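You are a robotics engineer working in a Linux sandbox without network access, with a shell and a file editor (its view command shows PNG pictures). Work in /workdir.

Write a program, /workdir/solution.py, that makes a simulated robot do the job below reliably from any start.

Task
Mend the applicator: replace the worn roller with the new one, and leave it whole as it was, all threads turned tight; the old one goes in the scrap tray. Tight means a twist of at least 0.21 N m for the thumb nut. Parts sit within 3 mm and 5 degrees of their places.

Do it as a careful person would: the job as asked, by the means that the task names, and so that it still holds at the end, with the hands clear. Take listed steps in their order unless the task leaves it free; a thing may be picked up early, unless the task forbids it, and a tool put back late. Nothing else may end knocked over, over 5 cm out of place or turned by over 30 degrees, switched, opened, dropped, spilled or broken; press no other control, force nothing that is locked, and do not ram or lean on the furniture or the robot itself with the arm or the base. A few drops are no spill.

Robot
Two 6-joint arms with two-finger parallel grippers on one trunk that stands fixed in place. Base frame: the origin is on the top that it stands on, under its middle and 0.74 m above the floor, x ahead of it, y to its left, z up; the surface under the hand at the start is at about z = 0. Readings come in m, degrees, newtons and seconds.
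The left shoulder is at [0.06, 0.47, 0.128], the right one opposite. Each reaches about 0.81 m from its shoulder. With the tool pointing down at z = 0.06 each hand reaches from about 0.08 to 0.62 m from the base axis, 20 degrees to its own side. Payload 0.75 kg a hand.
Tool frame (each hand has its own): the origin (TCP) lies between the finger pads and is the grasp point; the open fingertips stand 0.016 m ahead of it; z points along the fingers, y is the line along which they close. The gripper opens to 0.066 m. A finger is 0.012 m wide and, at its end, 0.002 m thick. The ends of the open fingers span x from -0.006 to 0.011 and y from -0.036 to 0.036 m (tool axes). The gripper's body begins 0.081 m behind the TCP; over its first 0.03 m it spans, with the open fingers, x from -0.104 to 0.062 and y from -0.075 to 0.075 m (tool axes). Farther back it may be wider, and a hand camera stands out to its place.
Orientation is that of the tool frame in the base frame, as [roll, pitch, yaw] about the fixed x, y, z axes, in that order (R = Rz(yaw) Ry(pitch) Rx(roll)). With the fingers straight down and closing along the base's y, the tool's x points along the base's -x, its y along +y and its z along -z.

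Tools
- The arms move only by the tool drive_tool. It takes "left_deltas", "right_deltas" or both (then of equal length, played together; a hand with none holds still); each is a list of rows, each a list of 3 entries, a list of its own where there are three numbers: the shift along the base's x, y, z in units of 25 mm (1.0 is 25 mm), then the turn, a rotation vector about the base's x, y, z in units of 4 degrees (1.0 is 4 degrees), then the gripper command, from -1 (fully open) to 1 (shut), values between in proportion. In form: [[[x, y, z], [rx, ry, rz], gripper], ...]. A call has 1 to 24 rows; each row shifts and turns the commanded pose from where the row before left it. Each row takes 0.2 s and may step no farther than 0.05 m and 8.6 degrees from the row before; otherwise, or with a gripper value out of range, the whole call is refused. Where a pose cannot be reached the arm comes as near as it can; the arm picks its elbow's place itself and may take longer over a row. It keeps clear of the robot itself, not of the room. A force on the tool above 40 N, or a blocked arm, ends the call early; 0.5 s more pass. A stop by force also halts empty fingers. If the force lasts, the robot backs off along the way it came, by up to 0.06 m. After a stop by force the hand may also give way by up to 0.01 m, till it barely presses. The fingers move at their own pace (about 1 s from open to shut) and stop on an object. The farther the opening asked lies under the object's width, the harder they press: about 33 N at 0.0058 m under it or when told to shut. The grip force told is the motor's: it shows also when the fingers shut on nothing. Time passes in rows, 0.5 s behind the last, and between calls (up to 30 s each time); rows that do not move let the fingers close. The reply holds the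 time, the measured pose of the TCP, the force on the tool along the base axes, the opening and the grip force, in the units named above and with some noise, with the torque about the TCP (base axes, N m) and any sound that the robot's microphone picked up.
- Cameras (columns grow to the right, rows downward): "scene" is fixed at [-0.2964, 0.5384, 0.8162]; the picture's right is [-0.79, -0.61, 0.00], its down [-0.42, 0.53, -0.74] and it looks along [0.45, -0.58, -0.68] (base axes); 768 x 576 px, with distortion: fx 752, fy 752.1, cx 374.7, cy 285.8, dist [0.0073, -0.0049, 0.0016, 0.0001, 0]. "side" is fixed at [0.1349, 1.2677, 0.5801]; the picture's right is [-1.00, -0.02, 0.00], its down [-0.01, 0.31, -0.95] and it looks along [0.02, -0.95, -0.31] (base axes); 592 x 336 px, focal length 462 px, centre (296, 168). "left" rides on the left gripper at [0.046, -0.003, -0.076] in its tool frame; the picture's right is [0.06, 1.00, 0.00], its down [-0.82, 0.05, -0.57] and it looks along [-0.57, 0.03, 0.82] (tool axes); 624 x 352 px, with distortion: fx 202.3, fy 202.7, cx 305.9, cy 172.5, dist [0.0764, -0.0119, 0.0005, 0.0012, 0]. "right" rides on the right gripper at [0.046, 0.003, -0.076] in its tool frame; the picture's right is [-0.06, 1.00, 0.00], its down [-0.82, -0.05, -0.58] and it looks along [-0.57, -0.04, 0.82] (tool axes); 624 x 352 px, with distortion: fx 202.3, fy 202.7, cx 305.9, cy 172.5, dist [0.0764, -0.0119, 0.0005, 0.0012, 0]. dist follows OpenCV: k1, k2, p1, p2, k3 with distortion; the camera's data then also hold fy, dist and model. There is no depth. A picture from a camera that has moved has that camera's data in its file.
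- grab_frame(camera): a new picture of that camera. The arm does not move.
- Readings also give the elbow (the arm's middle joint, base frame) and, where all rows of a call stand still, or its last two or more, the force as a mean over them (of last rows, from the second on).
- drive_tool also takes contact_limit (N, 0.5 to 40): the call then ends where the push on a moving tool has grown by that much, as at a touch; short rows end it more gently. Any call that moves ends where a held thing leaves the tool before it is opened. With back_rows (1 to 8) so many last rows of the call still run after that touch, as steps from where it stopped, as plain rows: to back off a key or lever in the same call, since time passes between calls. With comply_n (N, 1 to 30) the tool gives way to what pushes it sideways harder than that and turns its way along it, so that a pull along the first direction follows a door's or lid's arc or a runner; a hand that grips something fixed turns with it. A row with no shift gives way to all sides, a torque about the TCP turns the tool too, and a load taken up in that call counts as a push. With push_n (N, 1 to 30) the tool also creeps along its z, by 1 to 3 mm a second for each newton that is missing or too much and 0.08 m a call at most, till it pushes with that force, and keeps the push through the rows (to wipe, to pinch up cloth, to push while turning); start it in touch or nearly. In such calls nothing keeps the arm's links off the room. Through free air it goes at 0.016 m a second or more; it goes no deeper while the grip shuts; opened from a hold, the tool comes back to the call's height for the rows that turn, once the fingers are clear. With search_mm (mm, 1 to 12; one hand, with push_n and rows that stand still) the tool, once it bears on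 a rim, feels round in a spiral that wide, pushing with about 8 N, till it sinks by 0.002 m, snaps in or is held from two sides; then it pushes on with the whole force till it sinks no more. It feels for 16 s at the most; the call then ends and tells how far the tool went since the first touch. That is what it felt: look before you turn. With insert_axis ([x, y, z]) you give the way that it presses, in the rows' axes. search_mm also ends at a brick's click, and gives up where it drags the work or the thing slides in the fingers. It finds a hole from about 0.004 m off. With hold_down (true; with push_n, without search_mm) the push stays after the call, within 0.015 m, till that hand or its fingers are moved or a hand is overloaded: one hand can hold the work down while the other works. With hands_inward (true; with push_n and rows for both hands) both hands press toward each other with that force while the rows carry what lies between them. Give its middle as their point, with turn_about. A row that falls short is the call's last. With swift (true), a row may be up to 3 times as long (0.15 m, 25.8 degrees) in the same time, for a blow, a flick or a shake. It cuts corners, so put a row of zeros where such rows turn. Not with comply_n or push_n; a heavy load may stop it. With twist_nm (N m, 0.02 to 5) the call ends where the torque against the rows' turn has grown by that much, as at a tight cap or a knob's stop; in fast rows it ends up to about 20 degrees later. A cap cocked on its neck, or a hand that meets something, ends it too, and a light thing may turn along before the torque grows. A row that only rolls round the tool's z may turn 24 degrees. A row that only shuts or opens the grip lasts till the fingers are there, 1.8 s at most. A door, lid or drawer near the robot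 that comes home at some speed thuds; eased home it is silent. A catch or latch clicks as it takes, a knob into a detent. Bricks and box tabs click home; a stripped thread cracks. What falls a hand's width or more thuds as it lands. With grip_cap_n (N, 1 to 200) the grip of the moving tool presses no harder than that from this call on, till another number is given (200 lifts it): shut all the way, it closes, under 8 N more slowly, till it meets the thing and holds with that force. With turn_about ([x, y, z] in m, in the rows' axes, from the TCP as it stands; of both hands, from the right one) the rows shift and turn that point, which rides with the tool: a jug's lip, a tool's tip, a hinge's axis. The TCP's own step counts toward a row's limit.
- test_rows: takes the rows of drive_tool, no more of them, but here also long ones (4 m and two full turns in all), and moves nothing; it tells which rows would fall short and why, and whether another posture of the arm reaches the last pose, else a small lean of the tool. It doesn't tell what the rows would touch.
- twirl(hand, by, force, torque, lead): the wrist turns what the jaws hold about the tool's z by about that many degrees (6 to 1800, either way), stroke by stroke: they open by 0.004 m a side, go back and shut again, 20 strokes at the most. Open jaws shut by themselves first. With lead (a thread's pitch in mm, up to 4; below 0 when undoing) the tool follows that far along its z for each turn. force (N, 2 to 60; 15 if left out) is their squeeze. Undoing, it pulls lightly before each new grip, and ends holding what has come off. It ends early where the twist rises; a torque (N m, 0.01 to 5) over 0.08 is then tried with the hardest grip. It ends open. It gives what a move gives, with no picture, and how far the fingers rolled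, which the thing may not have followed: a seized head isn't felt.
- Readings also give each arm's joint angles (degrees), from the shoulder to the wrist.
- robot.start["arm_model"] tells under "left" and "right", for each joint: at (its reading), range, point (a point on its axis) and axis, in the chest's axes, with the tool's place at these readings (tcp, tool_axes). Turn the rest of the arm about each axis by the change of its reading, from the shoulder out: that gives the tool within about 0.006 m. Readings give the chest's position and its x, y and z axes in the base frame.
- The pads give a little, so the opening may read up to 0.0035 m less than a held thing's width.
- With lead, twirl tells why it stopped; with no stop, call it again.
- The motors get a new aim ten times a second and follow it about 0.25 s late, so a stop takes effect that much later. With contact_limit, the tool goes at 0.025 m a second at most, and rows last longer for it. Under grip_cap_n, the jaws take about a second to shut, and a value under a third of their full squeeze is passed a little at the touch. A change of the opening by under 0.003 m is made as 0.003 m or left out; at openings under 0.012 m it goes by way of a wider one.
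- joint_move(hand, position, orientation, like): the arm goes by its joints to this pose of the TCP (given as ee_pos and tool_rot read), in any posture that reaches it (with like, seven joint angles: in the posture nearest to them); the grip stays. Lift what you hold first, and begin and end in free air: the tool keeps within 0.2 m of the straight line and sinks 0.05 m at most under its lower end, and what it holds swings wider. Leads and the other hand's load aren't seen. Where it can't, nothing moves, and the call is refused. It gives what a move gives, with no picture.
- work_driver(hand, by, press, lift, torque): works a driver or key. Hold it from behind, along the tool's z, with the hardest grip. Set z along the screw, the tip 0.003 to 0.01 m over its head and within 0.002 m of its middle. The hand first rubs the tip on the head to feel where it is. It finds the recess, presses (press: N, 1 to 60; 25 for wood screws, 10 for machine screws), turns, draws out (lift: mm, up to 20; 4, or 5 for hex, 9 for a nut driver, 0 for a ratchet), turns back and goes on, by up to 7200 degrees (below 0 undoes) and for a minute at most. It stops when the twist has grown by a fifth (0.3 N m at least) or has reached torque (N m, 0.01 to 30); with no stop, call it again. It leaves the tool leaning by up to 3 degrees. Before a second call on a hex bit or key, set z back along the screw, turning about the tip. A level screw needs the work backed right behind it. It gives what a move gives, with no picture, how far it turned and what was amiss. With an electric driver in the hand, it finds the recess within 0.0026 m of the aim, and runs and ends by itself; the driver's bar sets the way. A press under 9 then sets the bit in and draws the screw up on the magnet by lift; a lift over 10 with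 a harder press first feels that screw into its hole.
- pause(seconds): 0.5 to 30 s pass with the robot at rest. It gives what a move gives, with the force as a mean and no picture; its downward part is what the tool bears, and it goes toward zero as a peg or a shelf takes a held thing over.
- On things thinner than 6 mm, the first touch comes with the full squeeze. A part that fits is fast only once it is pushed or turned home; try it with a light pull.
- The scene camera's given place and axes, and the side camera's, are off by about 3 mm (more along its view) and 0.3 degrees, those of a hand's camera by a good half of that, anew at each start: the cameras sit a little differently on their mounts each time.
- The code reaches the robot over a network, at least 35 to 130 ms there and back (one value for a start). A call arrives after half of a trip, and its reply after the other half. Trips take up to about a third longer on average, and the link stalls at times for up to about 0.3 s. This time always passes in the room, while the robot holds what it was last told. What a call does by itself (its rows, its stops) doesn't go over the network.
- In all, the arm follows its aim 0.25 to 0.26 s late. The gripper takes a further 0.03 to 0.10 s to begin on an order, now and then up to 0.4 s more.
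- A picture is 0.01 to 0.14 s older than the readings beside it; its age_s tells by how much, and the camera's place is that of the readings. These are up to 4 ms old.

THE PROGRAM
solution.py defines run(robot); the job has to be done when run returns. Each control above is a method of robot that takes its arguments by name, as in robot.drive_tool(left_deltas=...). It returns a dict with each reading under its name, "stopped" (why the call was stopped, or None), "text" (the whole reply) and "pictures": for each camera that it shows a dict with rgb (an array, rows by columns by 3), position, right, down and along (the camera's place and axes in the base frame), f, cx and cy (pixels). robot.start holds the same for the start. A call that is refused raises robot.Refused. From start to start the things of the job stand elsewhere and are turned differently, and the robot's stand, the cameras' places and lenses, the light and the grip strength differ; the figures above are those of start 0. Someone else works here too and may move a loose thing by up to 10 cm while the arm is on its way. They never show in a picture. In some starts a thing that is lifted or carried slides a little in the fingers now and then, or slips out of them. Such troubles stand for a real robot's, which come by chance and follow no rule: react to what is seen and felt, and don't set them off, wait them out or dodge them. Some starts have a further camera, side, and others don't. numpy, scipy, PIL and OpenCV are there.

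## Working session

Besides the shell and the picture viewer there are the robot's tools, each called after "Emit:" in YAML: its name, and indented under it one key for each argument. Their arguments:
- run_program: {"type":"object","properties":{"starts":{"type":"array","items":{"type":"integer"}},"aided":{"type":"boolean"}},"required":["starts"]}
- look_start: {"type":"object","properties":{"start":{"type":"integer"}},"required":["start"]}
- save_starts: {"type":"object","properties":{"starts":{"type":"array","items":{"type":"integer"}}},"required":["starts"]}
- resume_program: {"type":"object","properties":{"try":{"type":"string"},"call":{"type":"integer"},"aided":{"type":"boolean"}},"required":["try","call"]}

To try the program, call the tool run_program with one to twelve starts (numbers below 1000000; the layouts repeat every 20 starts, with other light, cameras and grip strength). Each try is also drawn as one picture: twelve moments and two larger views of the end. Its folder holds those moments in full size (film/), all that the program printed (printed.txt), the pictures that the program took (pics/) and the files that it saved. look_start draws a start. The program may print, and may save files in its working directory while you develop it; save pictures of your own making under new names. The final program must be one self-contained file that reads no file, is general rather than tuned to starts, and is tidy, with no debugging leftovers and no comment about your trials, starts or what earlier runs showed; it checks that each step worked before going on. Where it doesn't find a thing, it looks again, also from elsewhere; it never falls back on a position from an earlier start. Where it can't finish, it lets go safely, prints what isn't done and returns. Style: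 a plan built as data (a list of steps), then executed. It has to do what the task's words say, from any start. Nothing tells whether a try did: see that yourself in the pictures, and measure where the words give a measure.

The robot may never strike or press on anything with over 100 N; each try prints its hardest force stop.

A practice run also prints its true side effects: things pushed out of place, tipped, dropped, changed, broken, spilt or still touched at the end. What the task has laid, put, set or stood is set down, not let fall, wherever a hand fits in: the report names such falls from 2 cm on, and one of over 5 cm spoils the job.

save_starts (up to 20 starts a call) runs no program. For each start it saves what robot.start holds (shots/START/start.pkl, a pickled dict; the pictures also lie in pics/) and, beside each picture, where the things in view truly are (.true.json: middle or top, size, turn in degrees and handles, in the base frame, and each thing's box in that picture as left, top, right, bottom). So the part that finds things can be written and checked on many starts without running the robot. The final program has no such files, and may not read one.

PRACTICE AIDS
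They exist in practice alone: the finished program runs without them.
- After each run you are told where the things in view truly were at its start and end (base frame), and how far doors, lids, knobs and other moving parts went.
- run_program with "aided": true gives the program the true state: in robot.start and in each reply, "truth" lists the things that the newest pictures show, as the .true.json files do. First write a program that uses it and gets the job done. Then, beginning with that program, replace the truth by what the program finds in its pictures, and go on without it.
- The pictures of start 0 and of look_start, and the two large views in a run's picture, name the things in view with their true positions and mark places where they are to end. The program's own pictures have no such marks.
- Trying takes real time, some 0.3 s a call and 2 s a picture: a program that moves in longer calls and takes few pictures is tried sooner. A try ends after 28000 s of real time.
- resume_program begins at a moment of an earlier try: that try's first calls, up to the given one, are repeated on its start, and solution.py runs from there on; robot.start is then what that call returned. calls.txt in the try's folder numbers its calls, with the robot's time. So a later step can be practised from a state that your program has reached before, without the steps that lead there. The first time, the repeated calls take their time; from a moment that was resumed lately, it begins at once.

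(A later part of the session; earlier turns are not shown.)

```bash
cd /workdir && cat src/a_head.py src/b_geom.py src/b2_model.py
```

```text
"""Replace the worn roller of a tape applicator.

The arms' own readings are off by millimetres and degrees, so every hand
position that matters is measured in the hand camera, by fitting solid models
of the applicator and its parts to the picture.  All lengths are in metres.
"""
from contextlib import suppress
from dataclasses import dataclass, field
from itertools import product

import cv2
import numpy as np
from scipy.optimize import least_squares
from scipy.spatial.transform import Rotation


# ---------------------------------------------------------------- poses

UP = np.array([0.0, 0.0, 1.0])
MM_DEGREES = np.array([1e-3, 1e-3, 1e-3, 1.0, 1.0, 1.0])


def pose(position=(0, 0, 0), axes=None):
    matrix = np.eye(4)
    matrix[:3, 3] = position
    if axes is not None:
        matrix[:3, :3] = axes
    return matrix


def turn(vector):
    """The rotation matrix of a rotation vector in degrees."""
    return Rotation.from_rotvec(vector, degrees=True).as_matrix()


def turn_vector(axes):
    return Rotation.from_matrix(axes).as_rotvec(degrees=True)


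def upright(position, yaw=0.0):
    return pose(position, turn([0, 0, yaw]))


def fingers_down(position, yaw):
    """The tool pointing down; at yaw 0 the fingers close along y and the camera looks toward +x."""
    return pose(position, turn([0, 0, yaw]) @ np.diag([-1.0, 1.0, -1.0]))


def inverse(matrix):
    return pose(-matrix[:3, :3].T @ matrix[:3, 3], matrix[:3, :3].T)


def carry(matrix, points):
    return np.asarray(points, float) @ matrix[:3, :3].T + matrix[:3, 3]


def nudge(step):
    """The pose of a shift (m) and a rotation vector (degrees)."""
    return pose(step[:3], turn(step[3:]))


def shifted(matrix, step):
    """A pose moved by a shift and a turn about its own origin, both in base axes."""
    return pose(matrix[:3, 3] + step[:3], turn(step[3:]) @ matrix[:3, :3])


def gap(goal, matrix):
    """The step for which shifted(matrix, step) is goal."""
    return np.r_[goal[:3, 3] - matrix[:3, 3], turn_vector(goal[:3, :3] @ matrix[:3, :3].T)]


def raised(matrix, height):
    return pose((0, 0, height)) @ matrix


def spun(matrix, angle):
    """A pose turned about the vertical through its origin."""
    return shifted(matrix, np.r_[0, 0, 0, 0, 0, angle])


def apart(first, second):
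    return np.linalg.norm(first[:3, 3] - second[:3, 3])


def yaw_of(matrix):
    return np.degrees(np.arctan2(-matrix[0, 1], matrix[1, 1]))


def tilt_of(matrix):
    return np.degrees(np.arccos(np.clip(matrix[2, 2], -1, 1)))


def wrap(angle, period=360.0):
    return (angle + period / 2) % period - period / 2


def unit(vectors):
    return vectors / np.maximum(np.linalg.norm(vectors, axis=-1, keepdims=True), 1e-12)


# ---------------------------------------------------------------- solid models

@dataclass
class Solid:
    """An upright cylinder (centre, radius) or convex prism (corners, anticlockwise)."""
    tint: str
    low: float
    high: float
    centre: tuple = (0.0, 0.0)
    radius: float = 0.0
    corners: np.ndarray = None
    sharp: bool = True      # whether its outline is exact enough to be measured

    def sides(self):
        run = np.roll(self.corners, -1, axis=0) - self.corners
        return run, unit(run[:, ::-1] * [1, -1])

    def aside(self, points):
        """How far the points lie outside the solid's ground plan; below zero within it."""
        if self.corners is None:
            return np.linalg.norm(points[..., :2] - self.centre, axis=-1) - self.radius
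        outward = self.sides()[1]
        return (points[..., :2] @ outward.T - (self.corners * outward).sum(1)).max(-1)

    def distance(self, points):
        return np.maximum(self.aside(points), np.maximum(self.low - points[..., 2], points[..., 2] - self.high))

    def hit(self, eye, rays):
        """How far each ray goes before it meets the solid (inf if never)."""
        with np.errstate(divide="ignore", invalid="ignore"):
            ends = (np.array([[self.low], [self.high]]) - eye[2]) / rays[:, 2]
            near, far = ends.min(0), ends.max(0)
            if self.corners is None:
                offset = eye[:2] - self.centre
                a, b = (rays[:, :2] ** 2).sum(1), rays[:, :2] @ offset
                root = np.sqrt(b * b - a * (offset @ offset - self.radius ** 2))
                near, far = np.maximum(near, (-b - root) / a), np.minimum(far, (-b + root) / a)
            else:
                outward = self.sides()[1]
                speed = rays[:, :2] @ outward.T
                reach = ((self.corners - eye[:2]) * outward).sum(1) / speed
                near = np.maximum(near, np.where(speed < 0, reach, -np.inf).max(1))
                far = np.minimum(far, np.where(speed >= 0, reach, np.inf).min(1))
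            return np.where((near <= far) & (near > 0), near, np.inf)

    def outline(self, eye, spacing):
        """Points on the silhouette as seen from eye, and its direction at each."""
        if self.corners is None:
            count = max(12, int(2 * np.pi * self.radius / spacing))
            angles = np.arange(count) * 2 * np.pi / count
            outward = np.c_[np.cos(angles), np.sin(angles)]
            rim = self.centre + self.radius * outward
            offset = eye[:2] - self.centre
            spread = np.arccos(min(1.0, self.radius / max(np.hypot(*offset), 1e-9)))
            angles = np.arctan2(offset[1], offset[0]) + np.array([-spread, spread])
            posts = self.centre + self.radius * np.c_[np.cos(angles), np.sin(angles)]
            posts = posts if spread > 0 else posts[:0]
        else:
            run, normals = self.sides()
            counts = (np.linalg.norm(run, axis=1) / spacing).astype(int)
            side = np.repeat(np.arange(len(run)), counts)
            share = np.concatenate([(np.arange(n) + 0.5) / max(n, 1) for n in counts])
            rim, outward = self.corners[side] + share[:, None] * run[side], normals[side]
            seen = ((eye[:2] - self.corners) * normals).sum(1) > 0
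            posts = self.corners[seen != np.roll(seen, 1)]
        seen = ((eye[:2] - rim) * outward).sum(1) > 0
        along = np.c_[-outward[:, 1], outward[:, 0], np.zeros(len(rim))]
        points, directions = [], []
        for height, face_seen in ((self.high, eye[2] > self.high), (self.low, eye[2] < self.low)):
            keep = seen != face_seen
            points.append(np.c_[rim[keep], np.full(keep.sum(), height)])
            directions.append(along[keep])
        heights = np.arange(self.low + spacing / 2, self.high, spacing)
        for post in posts:
            points.append(np.c_[np.tile(post, (len(heights), 1)), heights])
            directions.append(np.tile(UP, (len(heights), 1)))
        return np.vstack(points), np.vstack(directions)


def block(tint, low, high, xs, ys, sharp=True):
    corners = [(xs[0], ys[0]), (xs[1], ys[0]), (xs[1], ys[1]), (xs[0], ys[1])]
    return Solid(tint, low, high, corners=np.array(corners), sharp=sharp)


def octagon(x, y, cut):
    """The corners of a rectangle with the given half sides, whose own corners are cut off."""
    half = np.array([(x, y - cut), (x - cut, y), (cut - x, y), (-x, y - cut)])
    return np.vstack([half, -half])


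def ring(tint, low, high, outer, inner):
    return [Solid(tint, low, high, corners=np.array([outer[n - 1], outer[n], inner[n], inner[n - 1]]))
            for n in range(len(outer))]


def mark(tint, height, centre, radius, sharp=True):
    """A round hole or inlay, as a flat disc on the face that bears it."""
    return Solid(tint, height - 1e-5, height + 1e-5, centre, radius, sharp=sharp)


@dataclass(eq=False)
class Body:
    solids: list
    pose: np.ndarray

    def extent(self):
        """How far it reaches from its origin along x, y and z."""
        return np.max([np.r_[np.abs(solid.centre) + solid.radius if solid.corners is None
                             else np.abs(solid.corners).max(0), solid.high] for solid in self.solids], axis=0)

    def distance(self, points):
        local = carry(inverse(self.pose), points)
        return np.min([solid.distance(local) for solid in self.solids], axis=0)


def clearance(bodies, points):
    return np.min([body.distance(points) for body in bodies], axis=0)


def cast(bodies, eye, rays):
    """For each ray the distance to what it meets first, and that thing's tint and body."""
    with np.errstate(divide="ignore"):
        depth = np.where(rays[:, 2] < 0, -eye[2] / rays[:, 2], 9.0)
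    tints, owner = np.full(len(rays), TINT_NUMBER["table"]), np.full(len(rays), -1)
    for number, body in enumerate(bodies):
        local_eye, local_rays = carry(inverse(body.pose), eye), rays @ body.pose[:3, :3]
        x, y, z = body.extent()
        box = block("table", -0.001, z + 0.001, (-x, x), (-y, y))
        near = np.flatnonzero(np.isfinite(box.hit(local_eye, local_rays)) | (box.distance(local_eye) <= 0))
        for solid in body.solids:
            distance = solid.hit(local_eye, local_rays[near])
            first = (distance < depth[near]) | (np.isfinite(distance) & (owner[near] < 0))
            depth[near[first]], tints[near[first]], owner[near[first]] = distance[first], TINT_NUMBER[solid.tint], number
    return depth, tints, owner

# ---------------------------------------------------------------- what the things look like

TINTS = {   # brightness, warmth and greenness relative to the table, and the spread of each
    "table": ((-0.05, 0.0, 0.0), (0.3, 0.022, 0.013)),
    "board": ((-0.85, -0.068, -0.017), (0.25, 0.028, 0.015)),
    "grey": ((-0.25, -0.076, -0.02), (0.35, 0.028, 0.015)),
    "dark": ((-1.25, -0.055, -0.017), (0.45, 0.035, 0.015)),
    "hole": ((-2.0, -0.08, -0.02), (0.7, 0.15, 0.04)),
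    "blue": ((-0.55, -0.31, -0.063), (0.5, 0.08, 0.022)),
    "yellow": ((-0.3, 0.21, 0.083), (0.3, 0.06, 0.03)),
    "orange": ((-0.65, 0.44, -0.05), (0.5, 0.075, 0.025)),
    "white": ((0.2, -0.02, -0.019), (0.3, 0.05, 0.018)),
    "steel": ((-0.6, -0.07, -0.02), (0.7, 0.04, 0.018)),
    "brass": ((-1.0, 0.27, 0.048), (0.5, 0.09, 0.025)),
    "brown": ((-1.3, 0.135, 0.004), (0.5, 0.055, 0.02)),
    "red": ((-0.85, 0.31, -0.17), (0.45, 0.1, 0.05)),
}
TINT_NUMBER = {name: number for number, name in enumerate(TINTS)}
TINT_MEAN, TINT_SPREAD = np.array(list(TINTS.values()), np.float32).transpose(1, 0, 2)
SHADE_WEIGHT = np.array([1.0, 4.0, 4.0], np.float32)
EDGE_NOISE = 0.7    # pixels
GOOD_MATCH = 0.35   # least product of the shares of outline and of colour that must be as modelled

STUD_Y, PIN_Y = 0.115, 0.06             # from the middle of the applicator, along its row of pins
ROLLER_SEAT, PLATE_SEAT, NUT_SEAT = 0.019, 0.078, 0.088
PIN_TOP, STUD_TOP = 0.086, 0.096
THREAD_PITCH = 0.00125
LEANING_HOLDS = [(20, 0.002), (45, 0.003), (90, 0.0), (70, 0.0), (90, 0.007), (135, 0.003)]  # degrees; m farther back


@dataclass(eq=False)
class Kind:
    """A sort of thing: its solids, with the origin under its middle, and how it is held."""
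    solids: list
    tint: str               # the colour by which it is sought
    size: tuple
    round: bool = False
    grip: float = 0.0       # how high over its foot the pads squeeze it
    depth: float = 0.0      # how far ahead of the tool point that is
    most_lean: float = 0.0  # how far the tool may lean from its axis when it is fitted

    @property
    def hold(self):
        return self.grip + self.depth

    @property
    def opening(self):
        return min(FULL_OPENING, self.size[0] + 0.022)

    def holds(self, plain=False):
        """Its possible poses in the tool frame, the plainest first."""
        if self.round:
            ways = [(90, sign * lean, back) for lean, back in LEANING_HOLDS for sign in (1, -1)]
        else:
            ways = [(yaw, lean, abs(lean) * 1e-4) for lean in (20, -20) for yaw in (90, -90)]
        ways = [(yaw, 0, 0.0) for yaw in ((90,) if self.round else (90, -90))] + ways * (not plain)
        return [inverse(fingers_down((0, 0, self.grip), yaw) @ pose(axes=turn([0, lean, 0]))
                        @ pose((0, 0, -self.depth - back))) for yaw, lean, back in ways]

    def footprint(self):
        """Points along its foot; discs of its own width around them cover the foot."""
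        run = (self.size[1] - self.size[0]) / 2 + (0.0 if self.round else 0.008)
        return np.linspace(-run, run, 1 + int(run / 0.008))[:, None] * (0, 1, 0)


def roller_kind(tint):
    solids = [Solid(tint, 0.002, 0.054, radius=0.02095), Solid("white", 0.0, 0.056, radius=0.0106),
              *[mark("hole", height, (0.0, 0.0), 0.0056) for height in (0.0, 0.056)]]
    return Kind(solids, tint, (0.042, 0.042, 0.056), round=True, grip=0.044, most_lean=30.0)


ROLLER, WORN_ROLLER = roller_kind("orange"), roller_kind("brown")
NUT = Kind([Solid("dark", 0.0, 0.006, radius=0.009, sharp=False), Solid("dark", 0.006, 0.018, radius=0.0152),
            mark("hole", 0.018, (0.0, 0.0), 0.004)], "dark", (0.031, 0.031, 0.018), round=True,
           grip=0.012, depth=0.0085, most_lean=4.0)
PLATE = Kind([block("blue", 0.0, 0.01, (-0.02, 0.02), (-0.135, 0.135)),
              *[mark("hole", 0.01, (0.0, y), 0.0056) for y in (-PIN_Y, 0.0, PIN_Y)],
              *[mark("hole", 0.01, (0.0, y), 0.0046, sharp=False) for y in (-STUD_Y, STUD_Y)]],
             "blue", (0.04, 0.27, 0.01), grip=0.005, depth=0.0118, most_lean=15.0)
TRAY_FLOOR = 0.004
TRAY = Kind([Solid("red", 0.001, TRAY_FLOOR, corners=octagon(0.056, 0.061, 0.006), sharp=False),
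             block("white", TRAY_FLOOR, TRAY_FLOOR + 2e-4, (-0.013, 0.013), (-0.0445, 0.0445)),
             *ring("red", 0.001, 0.035, octagon(0.0585, 0.0637, 0.007), octagon(0.055, 0.06, 0.006))],
            "red", (0.12, 0.13, 0.035))
FRAME = [
    block("board", 0.0, 0.012, (-0.0443, 0.1446), (-0.1594, 0.1594)),
    block("board", 0.0, 0.0045, (0.0186, 0.0421), (-0.1819, 0.1819)),
    block("yellow", 0.012, 0.0122, (-0.0424, -0.028), (-0.0752, 0.0752)),
    Solid("grey", 0.012, 0.0167, corners=np.array(
        [(-0.0247, -0.139), (0.031, -0.139), (0.135, -0.0749), (0.135, 0.0202), (0.0605, 0.139), (-0.0247, 0.139)])),
    Solid("blue", 0.0167, 0.0216, (0.0881, -0.028), 0.0438),
    Solid("blue", 0.0216, 0.063, (0.0881, -0.028), 0.0356),
    Solid("dark", 0.063, 0.0738, (0.0881, -0.028), 0.0107),
    Solid("brass", ROLLER_SEAT, ROLLER_SEAT + 0.056, (0.0, 0.0), 0.0105, sharp=False),
    *[Solid("steel", 0.0167, PLATE_SEAT, (0.0, y), 0.008, sharp=False) for y in (-STUD_Y, STUD_Y)],
    *[Solid("steel", PLATE_SEAT, STUD_TOP, (0.0, y), 0.004, sharp=False) for y in (-STUD_Y, STUD_Y)],
    *[Solid("steel", 0.0167, PIN_TOP, (0.0, y), 0.005, sharp=False) for y in (-PIN_Y, 0.0, PIN_Y)],
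]

TRUNK = [Solid("grey", 0.0, 0.04, radius=0.047, sharp=False), Solid("dark", 0.04, 0.075, radius=0.04, sharp=False),
         Solid("dark", 0.075, 0.7, radius=0.022, sharp=False)]
ARM_BASE = [Solid("dark", 0.0, 0.015, radius=0.1, sharp=False), Solid("dark", 0.015, 0.16, radius=0.055, sharp=False),
            block("dark", 0.0, 0.05, (-0.19, -0.05), (-0.06, 0.06), sharp=False)]

# The outline of the finger on the tool's +y side, with y counted from its pad; its second to
# fourth sides are exact, the rest only covers what the finger hides.
FINGER = np.array([(0.022, 0.09, -0.043), (0.0168, 0.024, -0.0305), (0.0084, 0.0, 0.016), (-0.002, 0.0, 0.016),
                   (-0.0288, 0.0075, -0.058), (-0.029, 0.2, -0.06)])
FINGER_REACH = 0.016    # from the tool point to the fingertips
FULL_OPENING, SHUT = 0.066, 0.0


def gripper_points(opening):
    """Points on the fingers and the gripper's body, in the tool frame."""
    fingers = [(x, side * (opening / 2 + y), FINGER_REACH - rise)
               for rise in (0.0, 0.012, 0.025, 0.04, 0.055, 0.075) for side in (-1, 1)
               for x in np.linspace(-0.006 - 0.33 * rise, 0.011 + 0.15 * rise, 3) for y in (0.0, 0.003 + 0.42 * rise)]
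    body = [(x, y, -0.081) for x in np.linspace(-0.104, 0.062, 9) for y in np.linspace(-0.075, 0.075, 7)]
    return np.array(fingers + body)
```

```bash
cd /workdir && cat src/c_view.py
```

```text
# ---------------------------------------------------------------- pictures

class Lens:
    """Maps between points in a camera's own frame and its pixels."""

    def __init__(self, picture):
        self.focal = np.array([picture["f"], picture.get("fy", picture["f"])])
        self.middle = np.array([picture["cx"], picture["cy"]]) - 0.5
        self.bend = np.asarray(picture.get("dist", np.zeros(5)), float)
        self.size = np.array(picture["rgb"].shape[1::-1])

    def distort(self, flat):
        k1, k2, p1, p2 = self.bend[:4]
        x, y = flat[..., 0], flat[..., 1]
        r2 = np.minimum(x * x + y * y, 4.5)
        gain = 1 + k1 * r2 + k2 * r2 * r2
        return np.stack([x * gain + 2 * p1 * x * y + p2 * (r2 + 2 * x * x),
                         y * gain + 2 * p2 * x * y + p1 * (r2 + 2 * y * y)], -1)

    def project(self, points):
        flat = np.clip(points[..., :2] / np.maximum(points[..., 2:], 1e-4), -8, 8)
        return self.distort(flat) * self.focal + self.middle

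    def rays(self, pixels):
        goal = (np.asarray(pixels, float) - self.middle) / self.focal
        flat = goal.copy()
        for _ in range(8):
            flat += 0.9 * (goal - self.distort(flat))
        return unit(np.concatenate([flat, np.ones_like(flat[..., :1])], -1))


def stated_pose(picture):
    axes = np.array([picture["right"], picture["down"], picture["along"]], float).T
    return pose(picture["position"], Rotation.from_matrix(axes).as_matrix())


def sample(image, pixels):
    """The image's values at pixels of any array shape, interpolated."""
    flat = np.asarray(pixels, np.float32).reshape(-1, 2)
    padded = np.resize(flat, (len(flat) // 1024 + 1, 1024, 2))
    values = cv2.remap(image, padded, None, cv2.INTER_LINEAR, borderMode=cv2.BORDER_REPLICATE)
    return values.reshape(-1, *image.shape[2:])[:len(flat)].reshape(pixels.shape[:-1] + image.shape[2:])


def shades(colours):
    """Brightness, warmth and greenness of colours that are given relative to the table's."""
    red, green, blue = np.moveaxis(np.asarray(colours, np.float32), -1, 0)
    total = red + green + blue + 0.15
    return np.stack([np.log(total / 3.15), (red - blue) / total, (green - (red + blue) / 2) / total], -1)


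def likeness(shade, tints):
    """From 0 to 1, how well shades match the numbered tints."""
    return np.exp(-0.5 * (((shade - TINT_MEAN[tints]) / TINT_SPREAD[tints]) ** 2).sum(-1))


@dataclass
class Fit:
    """How well a picture bears out a fitted pose."""
    edges: int = 0          # outline points that were found
    share: float = 0.0      # their share of those that should show
    doubt: np.ndarray = field(default_factory=lambda: np.eye(6) * 1e6)     # covariance of the step


class View:
    """One picture, with the best known pose of its camera, which may be off by unsteady degrees."""

    def __init__(self, picture, camera, hidden=None, unsteady=0.0):
        self.lens, self.camera, self.unsteady = Lens(picture), camera, unsteady
        self.rgb = picture["rgb"].astype(np.float32)
        self.clear = np.ones(self.rgb.shape[:2], np.float32) if hidden is None else 1 - hidden.astype(np.float32)
        self.clear[[0, -1]] = self.clear[:, [0, -1]] = 0
        self.rgb /= self.table_colour()
        self.shade = shades(cv2.GaussianBlur(self.rgb, (0, 0), 0.6))

    def table_colour(self):
        """The commonest light, sandy colour where the camera looks at the table."""
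        pixels = np.mgrid[2:self.lens.size[0]:5, 2:self.lens.size[1]:5].reshape(2, -1).T
        spots = self.on_level(pixels, 0.0)
        colours = sample(cv2.blur(self.rgb, (3, 3)), pixels) + 1
        warmth = (colours[:, 0] + colours[:, 1]) / 2 / colours[:, 2]
        sandy = (warmth > 1.04) & (warmth < 1.7) & (colours[:, 0] < 1.4 * colours[:, 1])
        sandy &= (sample(self.clear, pixels) > 0.9) & (np.abs(spots[:, :2] - (0.17, 0.0)) < (0.24, 0.55)).all(1)
        colours = np.log(colours[sandy] if sandy.sum() > 30 else colours)
        colours = colours[colours.sum(1) >= np.median(colours.sum(1))]
        middle = np.median(colours, axis=0)
        for _ in range(4):
            offset = colours - middle
            weight = np.exp(-0.5 * (offset.mean(1) / 0.15) ** 2 - 0.5 * (offset.std(1) / 0.03) ** 2) + 1e-9
            middle = weight @ colours / weight.sum()
        return np.exp(middle).astype(np.float32)

    def pixels(self, points):
        return self.lens.project(carry(inverse(self.camera), points))

    def rays(self, pixels):
        return self.lens.rays(pixels) @ self.camera[:3, :3].T

    def on_level(self, pixels, height):
        rays, eye = self.rays(pixels), self.camera[:3, 3]
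        return eye + rays * ((height - eye[2]) / np.minimum(rays[..., 2:], -1e-3))

    def shows(self, pixels):
        return sample(self.clear, pixels) > 0.99

    def probe(self, points, bodies):
        """For each point the picture's shade there, the tint that the bodies would show, and whether it is in view."""
        eye, pixels = self.camera[:3, 3], self.pixels(points)
        seen = self.shows(pixels) & ((points - eye) @ self.camera[:3, 2] > 0.02)
        tints = np.zeros(len(points), int)
        tints[seen] = cast(bodies, eye, unit(points[seen] - eye))[1]
        return sample(self.shade, pixels), tints, seen

    def agreement(self, body, others):
        """The share of the body's visible pixels that have the colours they should."""
        pixels = self.pixels(carry(body.pose, np.mgrid[-1:2:2, -1:2:2, 0:2].reshape(3, -1).T * body.extent()))
        low, high = np.clip([pixels.min(0), pixels.max(0)], 1, self.lens.size - 2)
        pitch = max(1.0, np.sqrt(np.prod(high - low) / 3000))
        pixels = np.mgrid[low[0]:high[0] + 0.1:pitch, low[1]:high[1] + 0.1:pitch].reshape(2, -1).T
        _, tints, owner = cast([body] + others, self.camera[:3, 3], self.rays(pixels))
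        own = (owner == 0) & self.shows(pixels)
        return (likeness(sample(self.shade, pixels), tints)[own] > 0.05).sum() / (own.sum() + 10)

    def outline(self, bodies, others):
        """Visible outline points of the bodies, their normals in the picture and the tints on both sides."""
        eye = self.camera[:3, 3]
        points, directions = [np.zeros((0, 3))], [np.zeros((0, 3))]
        for body in bodies:
            local_eye = carry(inverse(body.pose), eye)
            spacing = np.clip(2.5 * np.linalg.norm(local_eye) / self.lens.focal[0], 0.001, 0.003)
            for solid in body.solids:
                if solid.sharp:
                    found, along = solid.outline(local_eye, spacing)
                    points.append(carry(body.pose, found))
                    directions.append(along @ body.pose[:3, :3].T)
        points, directions = np.vstack(points), np.vstack(directions)
        pixels = self.pixels(points)
        keep = self.shows(pixels) & ((points - eye) @ self.camera[:3, 2] > 0.02)
        points, directions, pixels = points[keep], directions[keep], pixels[keep]
        normals = unit(self.pixels(points + 1e-4 * directions) - pixels)[:, ::-1] * [1, -1]
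        probes = pixels + np.array([-2.0, -0.2, 0.2, 2.0])[:, None, None] * normals
        depth, tints, _ = cast(bodies + others, eye, self.rays(probes.reshape(-1, 2)))
        depth, tints = depth.reshape(4, -1), tints.reshape(4, -1)
        keep = (tints[0] == tints[1]) & (tints[2] == tints[3]) & (tints[1] != tints[2])
        keep &= depth[1:3].max(0) > np.linalg.norm(points - eye, axis=1) - 0.002
        keep &= self.shows(probes).all(0)
        return points[keep], normals[keep], tints[0, keep], tints[3, keep]

    def edges(self, pixels, normals, before, after, reach):
        """Where along each normal the one tint gives way to the other, and how surely."""
        steps = np.arange(-reach - 2, reach + 2.01, 0.5)
        line = pixels[:, None] + steps[:, None] * normals[:, None]
        across = normals[:, None, ::-1] * [0.8, -0.8]
        colours = sum(sample(self.rgb, line + k * across) for k in (-1, 0, 1)) / 3
        slope = np.linalg.norm(colours[:, 2:] - colours[:, :-2], axis=-1)
        left, slope, right = slope[:, 2:-4], slope[:, 3:-3], slope[:, 4:-2]
        shade = shades(colours)
        first, second = shade[:, :-8], shade[:, 8:]
        before, after = before[:, None], after[:, None]
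        match = np.sqrt((likeness(first, before) + 0.01) * (likeness(second, after) + 0.01))
        change = ((second - first) * unit(SHADE_WEIGHT * (TINT_MEAN[after] - TINT_MEAN[before])) * SHADE_WEIGHT).sum(-1)
        score = match ** 0.5 * np.clip(change / 0.3, 0, 1) * slope / (slope + 0.08)
        score *= (slope >= left) & (slope > right) & self.shows(line[:, 4:-4])
        best = (score * np.exp(-0.5 * (steps[4:-4] / reach) ** 2)).argmax(1)
        at = np.arange(len(best)), best
        shift = 0.25 * (right[at] - left[at]) / np.maximum(2 * slope[at] - left[at] - right[at], 1e-6)
        return pixels + (steps[4 + best] + np.clip(shift, -0.3, 0.3))[:, None] * normals, score[at]

    def coarse(self, bodies, others, pivot, spread):
        """The step about the pivot that lays the bodies best over their colours."""
        points = self.outline(bodies, others)[0]
        if len(points) < 8:
            return np.zeros(6)
        pixels = self.pixels(points)
        low, high = np.maximum(pixels.min(0) - 14, 2), np.minimum(pixels.max(0) + 14, self.lens.size - 3)
        pitch = max(1.5, np.sqrt(np.prod(high - low) / 1500))
        pixels = np.mgrid[low[0]:high[0]:pitch, low[1]:high[1]:pitch].reshape(2, -1).T
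        rays, eye = self.rays(pixels), self.camera[:3, 3]
        depth, tints, owner = cast(bodies + others, eye, rays)
        own = (owner >= 0) & (owner < len(bodies))
        nearest = np.linalg.norm(pixels[:, None] - self.pixels(points[::3]), axis=-1)
        keep = own | (nearest.min(1) < 14)
        depth = np.where(own, depth, np.linalg.norm(points[::3] - eye, axis=1)[nearest.argmin(1)])
        local = carry(inverse(pivot), eye + rays * depth[:, None])[keep]
        kinds, tints = np.unique(tints[keep], return_inverse=True)
        maps = np.stack([likeness(self.shade, kind) ** 0.5 for kind in kinds]) + 0.02
        maps = (maps / (maps.sum(0) + 0.05) - 0.3) * self.clear
        weight = np.bincount(tints)[tints] ** -0.5
        weight /= weight.sum()
        to_camera, dice = inverse(self.camera) @ pivot, np.random.default_rng(0)
        middle, scatter = np.zeros(6), np.eye(6)
        for count in (900, 300, 300, 200, 200, 200, 200):
            draws = middle + dice.normal(size=(count, 6)) @ np.linalg.cholesky(scatter).T
            draws[0] = middle
            steps = draws * spread
            moved = local @ (to_camera[:3, :3] @ turn(steps[:, 3:])).transpose(0, 2, 1)
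            spots = self.lens.project(moved + carry(to_camera, steps[:, :3])[:, None])
            column, row = np.moveaxis(np.clip(np.rint(spots), 0, self.lens.size - 1).astype(int), -1, 0)
            score = maps[tints, row, column] @ weight - 0.003 * (draws ** 2).sum(1)
            best = draws[np.argsort(-score)[:20]]
            middle, scatter = best[:8].mean(0), 1.3 * np.cov(best.T) + 0.05 * scatter
        return middle * spread

    def fit(self, bodies, others, pivot, spread, search=True, by_camera=False):
        """Move the bodies as one, about the pivot, till their outlines lie on the picture's.

        spread tells how far off they may be, along and about the pivot's axes.  With
        by_camera the bodies stay where they are, and the camera's pose is corrected instead.
        """
        spread = np.maximum(np.asarray(spread, float), 1e-7)
        camera, places = self.camera, [body.pose for body in bodies]

        def adopt(step):
            motion = pivot @ nudge(step) @ inverse(pivot)
            if by_camera:
                self.camera = inverse(motion) @ camera
            else:
                for body, place in zip(bodies, places):
                    body.pose = motion @ place
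            return np.eye(4) if by_camera else motion

        step = self.coarse(bodies, others, pivot, spread) if search else np.zeros(6)
        to_camera, result = inverse(camera) @ pivot, Fit()
        for reach, slack in ((6, 2.0), (4, 1.0), (2.5, 0.6), (2, 0.4)):
            motion = adopt(step)
            points, normals, before, after = self.outline(bodies, others)
            if len(points) < 8:
                break
            found, score = self.edges(self.pixels(points), normals, before, after, reach)
            local, weight = carry(inverse(motion @ pivot), points), np.where(score > 0.08, score, 0.0)

            def misses(trial):
                return ((self.lens.project(carry(to_camera @ nudge(trial), local)) - found) * normals).sum(1)

            for _ in range(5):
                miss = misses(step)
                slopes = np.stack([misses(step + d) - miss for d in 1e-3 * np.diag(spread)], 1) * 1e3
                trust = weight / (1 + (miss / slack) ** 2) ** 2 / EDGE_NOISE ** 2
                sureness = slopes.T @ (slopes * trust[:, None]) + np.eye(6)
                step = step - spread * np.linalg.solve(sureness, slopes.T @ (trust * miss) + step / spread)
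            good = (weight > 0) & (np.abs(misses(step)) < 1.0)
            result = Fit(int(good.sum()), good.mean(), np.linalg.inv(sureness) * np.outer(spread, spread))
        adopt(step)
        return result
```

```bash
cd /workdir && cat src/d_hand.py
```

```text
# ---------------------------------------------------------------- one arm

ROW_SHIFT, ROW_TURN, MOST_ROWS = 0.025, 4.0, 24
STILL = np.zeros(6)
SEATED, LOOSE, HELD, LOST = "on the applicator", "loose", "held", "lost"


class Trouble(Exception):
    """A step did not go as it should."""


class Chain:
    """The arm's joints, from the model that the robot gives."""

    LEAST_ELBOW = 28.0      # degrees; straighter than this the arm is hard to steer

    def __init__(self, start, side):
        model = start["arm_model"][side]
        chest = pose(start["chest position"], np.array(start["chest axes"]).T)
        self.joints = [n for n, axis in enumerate(model["axis"]) if any(axis)]
        axes = unit(np.array(model["axis"])[self.joints] @ chest[:3, :3].T)
        self.signs = np.r_[np.sign(axes[0, 2]), 1, 1, 1, 1, -np.sign(axes[5, 2])]     # so that both arms count alike
        self.rest = np.array(model["at"])[self.joints] * self.signs
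        self.limits = np.sort(np.array(model["range"])[self.joints] * self.signs[:, None])
        self.points, self.axes = carry(chest, model["point"])[self.joints], axes * self.signs[:, None]
        self.tool = chest @ pose(model["tcp"], Rotation.from_matrix(np.array(model["tool_axes"]).T).as_matrix())
        self.shoulder = self.points[0, :2]
        self.length = np.linalg.norm(np.diff(self.points[[1, 2, 4]], axis=0), axis=1).sum()

    def place(self, angles):
        """The tool's pose, and its step for one degree of each joint."""
        motion, points, axes = np.eye(4), [], []
        for point, axis, rotation in zip(self.points, self.axes, turn(self.axes * (angles - self.rest)[:, None])):
            points.append(carry(motion, point))
            axes.append(motion[:3, :3] @ axis)
            motion = motion @ pose(point - rotation @ point, rotation)
        tool = motion @ self.tool
        return tool, np.c_[np.radians(np.cross(axes, tool[:3, 3] - points)), axes].T

    def bearing(self, tool):
        return np.degrees(np.arctan2(*(tool[:2, 3] - self.shoulder)[::-1]))

    def solve(self, goal):
        """The joint angles for a pose, with the elbow up."""
        swing = wrap(self.bearing(goal) - self.bearing(self.tool))
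        angles = np.array([self.rest[0] + swing, 0.0, 90.0, 0.0, 90.0, self.rest[5] + swing])
        angles[5] -= yaw_of(goal) - yaw_of(self.tool)
        for _ in range(30):
            tool, slopes = self.place(angles)
            slopes, miss = slopes / MM_DEGREES[:, None], gap(goal, tool) / MM_DEGREES
            change = np.linalg.solve(slopes.T @ slopes + 0.01 * np.eye(6), slopes.T @ miss)
            angles = angles + change / max(1.0, np.abs(change).max() / 20)
            if np.abs(change).max() < 0.01:
                break
        return wrap(angles)

    def span(self, goal):
        """How far from the shoulder the wrist is in this pose."""
        return np.linalg.norm(carry(goal @ inverse(self.tool), self.points[4]) - self.points[1])

    def allows(self, goal):
        angles = self.solve(goal)
        within = (angles > self.limits[:, 0] + 5).all() and (angles < self.limits[:, 1] - 5).all()
        return within and angles[2] > self.LEAST_ELBOW and apart(goal, self.place(angles)[0]) < 0.001


class ErrorMap:
    """Learns from pictures how far the tool truly lies from its reading (Gaussian process regression)."""

    JOINT_OFFSET = np.array([2.0, 1.0, 1.0, 2.5, 2.5, 2.5])
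    JOINT_DRIFT = np.array([0.15, 0.25, 0.25, 0.3, 0.3, 0.3])
    JOINT_PLAY = np.array([0.05, 0.05, 0.05, 0.15, 0.15, 0.15])
    POSTURE_RANGE = np.array([40.0, 35.0, 45.0, 40.0, 40.0, 200.0])

    def __init__(self, chain):
        self.chain = chain
        self.places, self.errors = [], np.zeros(0)
        self.relations = self.weights = np.zeros((0, 0))

    def describe(self, angles):
        tool, slopes = self.chain.place(angles)
        return angles, slopes, tool[:3, :3], len(self.places)

    def relation(self, first, second):
        likeness_of_postures = np.exp(-0.5 * (((first[0] - second[0]) / self.POSTURE_RANGE) ** 2).sum())
        joints = self.JOINT_OFFSET ** 2 + self.JOINT_DRIFT ** 2 * likeness_of_postures
        joints = joints + self.JOINT_PLAY ** 2 * np.exp(-abs(first[3] - second[3]) / 4)
        result = first[1] * joints @ second[1].T
        result[:3, :3] += 0.007 ** 2 * np.eye(3) + 0.001 ** 2 * first[2] @ second[2].T
        result[3:, 3:] += 0.3 ** 2 * np.eye(3) + 0.3 ** 2 * first[2] @ second[2].T
        return result

    def relations_to(self, here):
        return np.hstack([np.zeros((6, 0))] + [self.relation(here, place) for place in self.places])

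    def add(self, angles, error, doubt):
        here = self.describe(angles)
        border = self.relations_to(here)
        self.relations = np.block([[self.relations, border.T], [border, self.relation(here, here) + doubt]])
        self.places.append(here)
        self.errors = np.r_[self.errors, error]
        self.weights = np.linalg.inv(self.relations)

    def at(self, angles):
        """The expected step from reading to true pose, and its spread."""
        here = self.describe(angles)
        relations = self.relations_to(here)
        shares = relations @ self.weights
        return shares @ self.errors, np.sqrt(np.abs(np.diag(self.relation(here, here) - shares @ relations.T)))


class Hand:
    """One arm with its gripper and camera.  Poses are true ones unless they are called readings."""

    def __init__(self, robot, side):
        self.robot, self.side = robot, side
        self.chain = Chain(robot.start, side)
        self.errors = ErrorMap(self.chain)
        self.load = self.held = None        # the part that it holds, and that part's pose in the tool frame
        self.dead_ends = []
        self.home = fingers_down((*(self.chain.shoulder * (1, 0.77) + (0.19, 0)), 0.25), 0)
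        self.note(robot.start)
        self.command, self.opening = self.reading, FULL_OPENING
        picture = robot.start["pictures"][side]
        self.lens, self.mount = Lens(picture), inverse(self.reading) @ stated_pose(picture)
        self.mount_found = self.find_mount(picture)

    def note(self, reply):
        def value(name):
            return np.array(reply[f"{self.side}_{name}"], float)

        self.reading = pose(value("ee_pos"), Rotation.from_euler("xyz", value("tool_rot"), degrees=True).as_matrix())
        self.angles, self.width = value("joint angles")[self.chain.joints] * self.chain.signs, float(value("width"))
        self.force, self.twist = value("force"), value("wrist_torque")[2]
        self.stopped, self.out_of_reach = reply.get("stopped"), "out of reach" in reply.get("text", "")
        self.update_tool()

    def update_tool(self):
        self.tool = shifted(self.reading, self.errors.at(self.angles)[0])
        if self.load:
            self.load.pose = self.tool @ self.held

    def reading_for(self, goal):
        reading = goal
        for _ in range(2):
            reading = shifted(goal, -self.errors.at(self.chain.solve(reading))[0])
        return reading

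    def angles_for(self, goal):
        return self.chain.solve(self.reading_for(goal))

    def reaches(self, goal):
        return self.chain.span(goal) < self.chain.length and self.chain.allows(self.reading_for(goal))

    def can_work_at(self, goal):
        """Whether the hand can come down to a pose, with the arm clear of its own base and of the trunk."""
        shoulder = self.chain.shoulder
        run = goal[:2, 3] - shoulder
        past_trunk = shoulder + run * np.clip(-shoulder @ run / (run @ run), 0, 1)
        tried = any(np.hypot(*step[:2]) < 0.04 and abs(step[5]) < 25 for step in (gap(goal, end) for end in self.dead_ends))
        return (np.linalg.norm(run) > 0.19 and np.linalg.norm(past_trunk) > 0.055 and not tried
                and self.reaches(goal) and self.reaches(raised(goal, 0.05)))

    def eased(self, goal):
        """The goal, leaning outward as far as it takes to reach it."""
        axis = np.cross(unit(np.r_[goal[:2, 3] - self.chain.shoulder, 0]), UP)
        leaning = (shifted(goal, np.r_[0, 0, 0, lean * axis]) for lean in range(0, 36, 5))
        return next(filter(self.reaches, leaning), goal)

    def wound(self, goal, angle):
        """The goal spun so that the last joint stands at the angle."""
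        return spun(goal, self.angles_for(goal)[5] - angle)

    # -- moving

    def drive(self, steps, **options):
        """Play steps of the commanded pose, one row each.  Without options, any stop is trouble."""
        grip = 1 - 2 * self.opening / FULL_OPENING
        for first in range(0, len(steps), MOST_ROWS):
            batch = steps[first:first + MOST_ROWS]
            rows = [[(step[:3] / ROW_SHIFT).tolist(), (step[3:] / ROW_TURN).tolist(), grip] for step in batch]
            self.note(self.robot.drive_tool(**{f"{self.side}_deltas": rows}, **options))
            for step in batch:
                self.command = shifted(self.command, step)
            if self.stopped or self.out_of_reach or "push_n" in options:
                self.command = self.reading
            if self.load and not self.grips(self.load):
                part, self.load = self.load, None
                part.state, part.fell = LOST, True
                raise Trouble(f"the {part.name} slipped out of the fingers")
            if self.stopped and not options:
                raise Trouble(f"the {self.side} hand was {self.stopped}")
            if self.out_of_reach:
                self.back_out("can't reach its goal")

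    def back_out(self, why):
        """Give up the move, and note the pose so that the next try takes another."""
        self.dead_ends = self.dead_ends[-2:] + [self.tool]
        raise Trouble(f"the {self.side} hand {why}")

    def follow(self, goals, pace=0.03):
        """Go through the poses on straight lines, in rows no longer than pace."""
        steps, command = [], self.command
        for goal in map(self.reading_for, goals):
            step, command = gap(goal, command), goal
            count = int(np.ceil(max(np.linalg.norm(step[:3]) / pace, np.linalg.norm(step[3:]) / 8.4, 1e-9)))
            steps += [step / count] * count
        self.drive(steps)
        if (np.abs(gap(self.command, self.reading) / MM_DEGREES) > (20, 20, 40, 7, 7, 7)).any():
            self.back_out("fell short")

    def swing(self, goal):
        """Go to a pose through free air by the joints, which also makes the commanded pose known."""
        reading = self.reading_for(goal)
        angles = np.zeros(7)
        angles[self.chain.joints] = self.chain.solve(reading) * self.chain.signs
        self.note(self.robot.joint_move(
            hand=self.side, position=reading[:3, 3].tolist(), like=angles.tolist(),
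            orientation=Rotation.from_matrix(reading[:3, :3]).as_euler("xyz", degrees=True).tolist()))
        self.command = reading

    def miss(self, goal):
        """The step to the goal, for the foot of what the hand holds or else for its tool point."""
        point = self.held if self.load else np.eye(4)
        return gap(goal @ point, self.tool @ point)

    def settle(self, goal):
        """Go to a pose in free air, unless the hand is about there."""
        if np.linalg.norm(self.miss(goal) / MM_DEGREES / (3, 3, 9, 1.5, 1.5, 2)) > 1:
            self.follow([goal], pace=0.02)

    def creep(self, goal, stride=0.007, limit=10.0):
        """Go up or down to a pose in short steps that also make up for drift.  False if the way is blocked."""
        way, idle = np.sign(self.miss(goal)[2]), None
        for _ in range(int(abs(self.miss(goal)[2]) / stride) + 7):
            step, height = self.miss(goal), self.tool[2, 3]
            if way * step[2] < 0.001:
                return True
            step[2] = way * min(stride, 0.8 * way * step[2] + 0.0003)
            self.drive([step * (0.8, 0.8, 1.0, 0.3, 0.3, 0.5)])
            idle = self.force[2] if idle is None else idle
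            if way * (idle - self.force[2]) > limit and (self.tool[2, 3] - height) / step[2] < 0.6:
                return False
        return False

    def align(self, goal, slack, lever=0.0):
        """Trim the place on its level, and the yaw by its effect at the lever's end."""
        for _ in range(6):
            step = self.miss(goal)
            aside, swung = np.hypot(*step[:2]), abs(np.radians(step[5])) * lever
            if max(aside, swung) < slack and step[2] < 0.002:
                break
            step[:2] *= 0.8 * (aside > slack / 2)
            step[2] *= step[2] > 0.0015
            step[3:] *= (0.0, 0.0, 0.7 * (swung > slack))
            self.drive([step])

    def set_opening(self, opening):
        self.opening = opening
        self.drive([STILL])

    def take(self, part):
        """Count the part between the shut fingers as held; the pads centre and square it."""
        held = inverse(self.tool) @ part.pose
        across = held[1, :3] * (1, part.kind.round, 0)
        centre = carry(held, (0, 0, part.kind.hold)) * (1, 0, 1)
        axes = turn(np.degrees(np.cross(held[:3, :3] @ unit(across), (0, 1, 0)))) @ held[:3, :3]
        self.load, self.held, part.state = part, pose(centre - axes[:, 2] * part.kind.hold, axes), HELD
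        self.update_tool()

    def let_go(self, state):
        part, self.load = self.load, None
        part.state, part.fell = state, state == LOST
        self.set_opening(part.kind.opening)

    def grips(self, part):
        return -0.007 < self.width - part.kind.size[0] < 0.004

    def holds_squarely(self):
        """Whether its load lies in the fingers as it must to be fitted."""
        kind = self.load.kind
        off_axis = abs(carry(self.held, (0, 0, kind.size[2] / 2))[0])
        return 180 - tilt_of(self.held) <= kind.most_lean and (kind is not NUT or off_axis < 0.002)

    def roll(self, angle, rise=0.0, pace=23.9, **options):
        """Turn about the tool's own axis, anticlockwise from above."""
        count = int(np.ceil(abs(angle) / pace))
        self.drive([np.r_[0, 0, rise, -angle * self.command[:3, 2]] / count] * count, **options)

    # -- seeing

    def finger(self, side, shares):
        """Points on one finger's outline in the tool frame; side n of the outline has shares n to n + 1."""
        corners = np.vstack([FINGER, FINGER[:1]])
        points = np.stack([np.interp(shares, np.arange(len(corners)), column) for column in corners.T], -1)
        return (points + (0, self.width / 2, 0)) * (1, side, 1)

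    def find_mount(self, picture):
        """Correct the camera's place on the gripper by the outline of the fingers, if that shows well."""
        view = View(picture, stated_pose(picture))
        shares = np.r_[np.linspace(1.25, 1.95, 16), np.linspace(2.15, 2.85, 8), np.linspace(3.03, 3.47, 18)]
        points = np.vstack([self.finger(side, shares) for side in (-1, 1)])
        ahead = np.vstack([self.finger(side, shares + 0.001 * side) for side in (-1, 1)])
        tints = [np.full(len(points), TINT_NUMBER[tint]) for tint in ("table", "dark")]
        start, offset = self.mount, np.zeros(3)

        def pixels(spots, offset):
            return self.lens.project(carry(inverse(pose(offset * 1e-3) @ start), spots))

        for reach, slack in ((10, 3.0), (6, 1.0), (3, 0.4), (2, 0.3)):
            normals = unit(pixels(ahead, offset) - pixels(points, offset))[:, ::-1] * [1, -1]
            found, score = view.edges(pixels(points, offset), normals, *tints, reach)
            weight = np.sqrt(score) * (score > 0.08)
            offset = least_squares(
                lambda trial: np.r_[((pixels(points, trial) - found) * normals).sum(1) * weight, 0.1 * trial],
                offset, loss="cauchy", f_scale=slack).x
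        good = (weight > 0) & (np.abs(((pixels(points, offset) - found) * normals).sum(1)) < 0.8)
        if min(good[np.tile(shares.astype(int), 2) == side].mean() for side in (1, 2, 3)) < 0.45:
            return False
        self.mount, self.errors = pose(offset * 1e-3) @ start, ErrorMap(self.chain)
        self.update_tool()
        return True

    def view(self):
        picture = self.robot.grab_frame(camera=self.side)["pictures"][self.side]
        self.mount_found = self.mount_found or self.find_mount(picture)
        hidden = np.zeros(picture["rgb"].shape[:2], np.uint8)
        for side in (-1, 1):
            outline = carry(inverse(self.mount), self.finger(side, np.arange(0, len(FINGER), 0.125)))
            cv2.fillPoly(hidden, [np.rint(self.lens.project(outline)).astype(np.int32)], 1)
        hidden = cv2.dilate(hidden, np.ones((5, 5), np.uint8))
        return View(picture, self.tool @ self.mount, hidden, self.errors.at(self.angles)[1][3:].max())

    def sight(self, view, fixed, others):
        """Find the hand's true pose from bodies whose place is known.  False if the picture doesn't tell."""
        spread = 1.5 * self.errors.at(self.angles)[1] + MM_DEGREES * (1.5, 1.5, 1.5, 0.5, 0.5, 0.5)
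        fit = view.fit(fixed, others, pose(self.tool[:3, 3]), spread, by_camera=True)
        sure = fit.edges >= 60 and fit.share >= 0.6
        if sure:
            self.errors.add(self.angles, gap(view.camera @ inverse(self.mount), self.reading), fit.doubt)
            self.update_tool()
        view.camera, view.unsteady = self.tool @ self.mount, self.errors.at(self.angles)[1][3:].max()
        return sure

    def see_load(self, view, others):
        """Find how the load lies in the fingers now."""
        for doubt in (1.0, 3.0):
            trial = Body(self.load.solids, self.load.pose)
            spread = MM_DEGREES * (3 * doubt, 0.4, 3 * doubt, 0.5, 5 * doubt, 0.0 if self.load.kind.round else 1.0)
            fit = view.fit([trial], others, self.tool, spread)
            if fit.share * view.agreement(trial, others) > GOOD_MATCH:
                self.held = inverse(self.tool) @ trial.pose
                self.update_tool()
                return True
        return False
```

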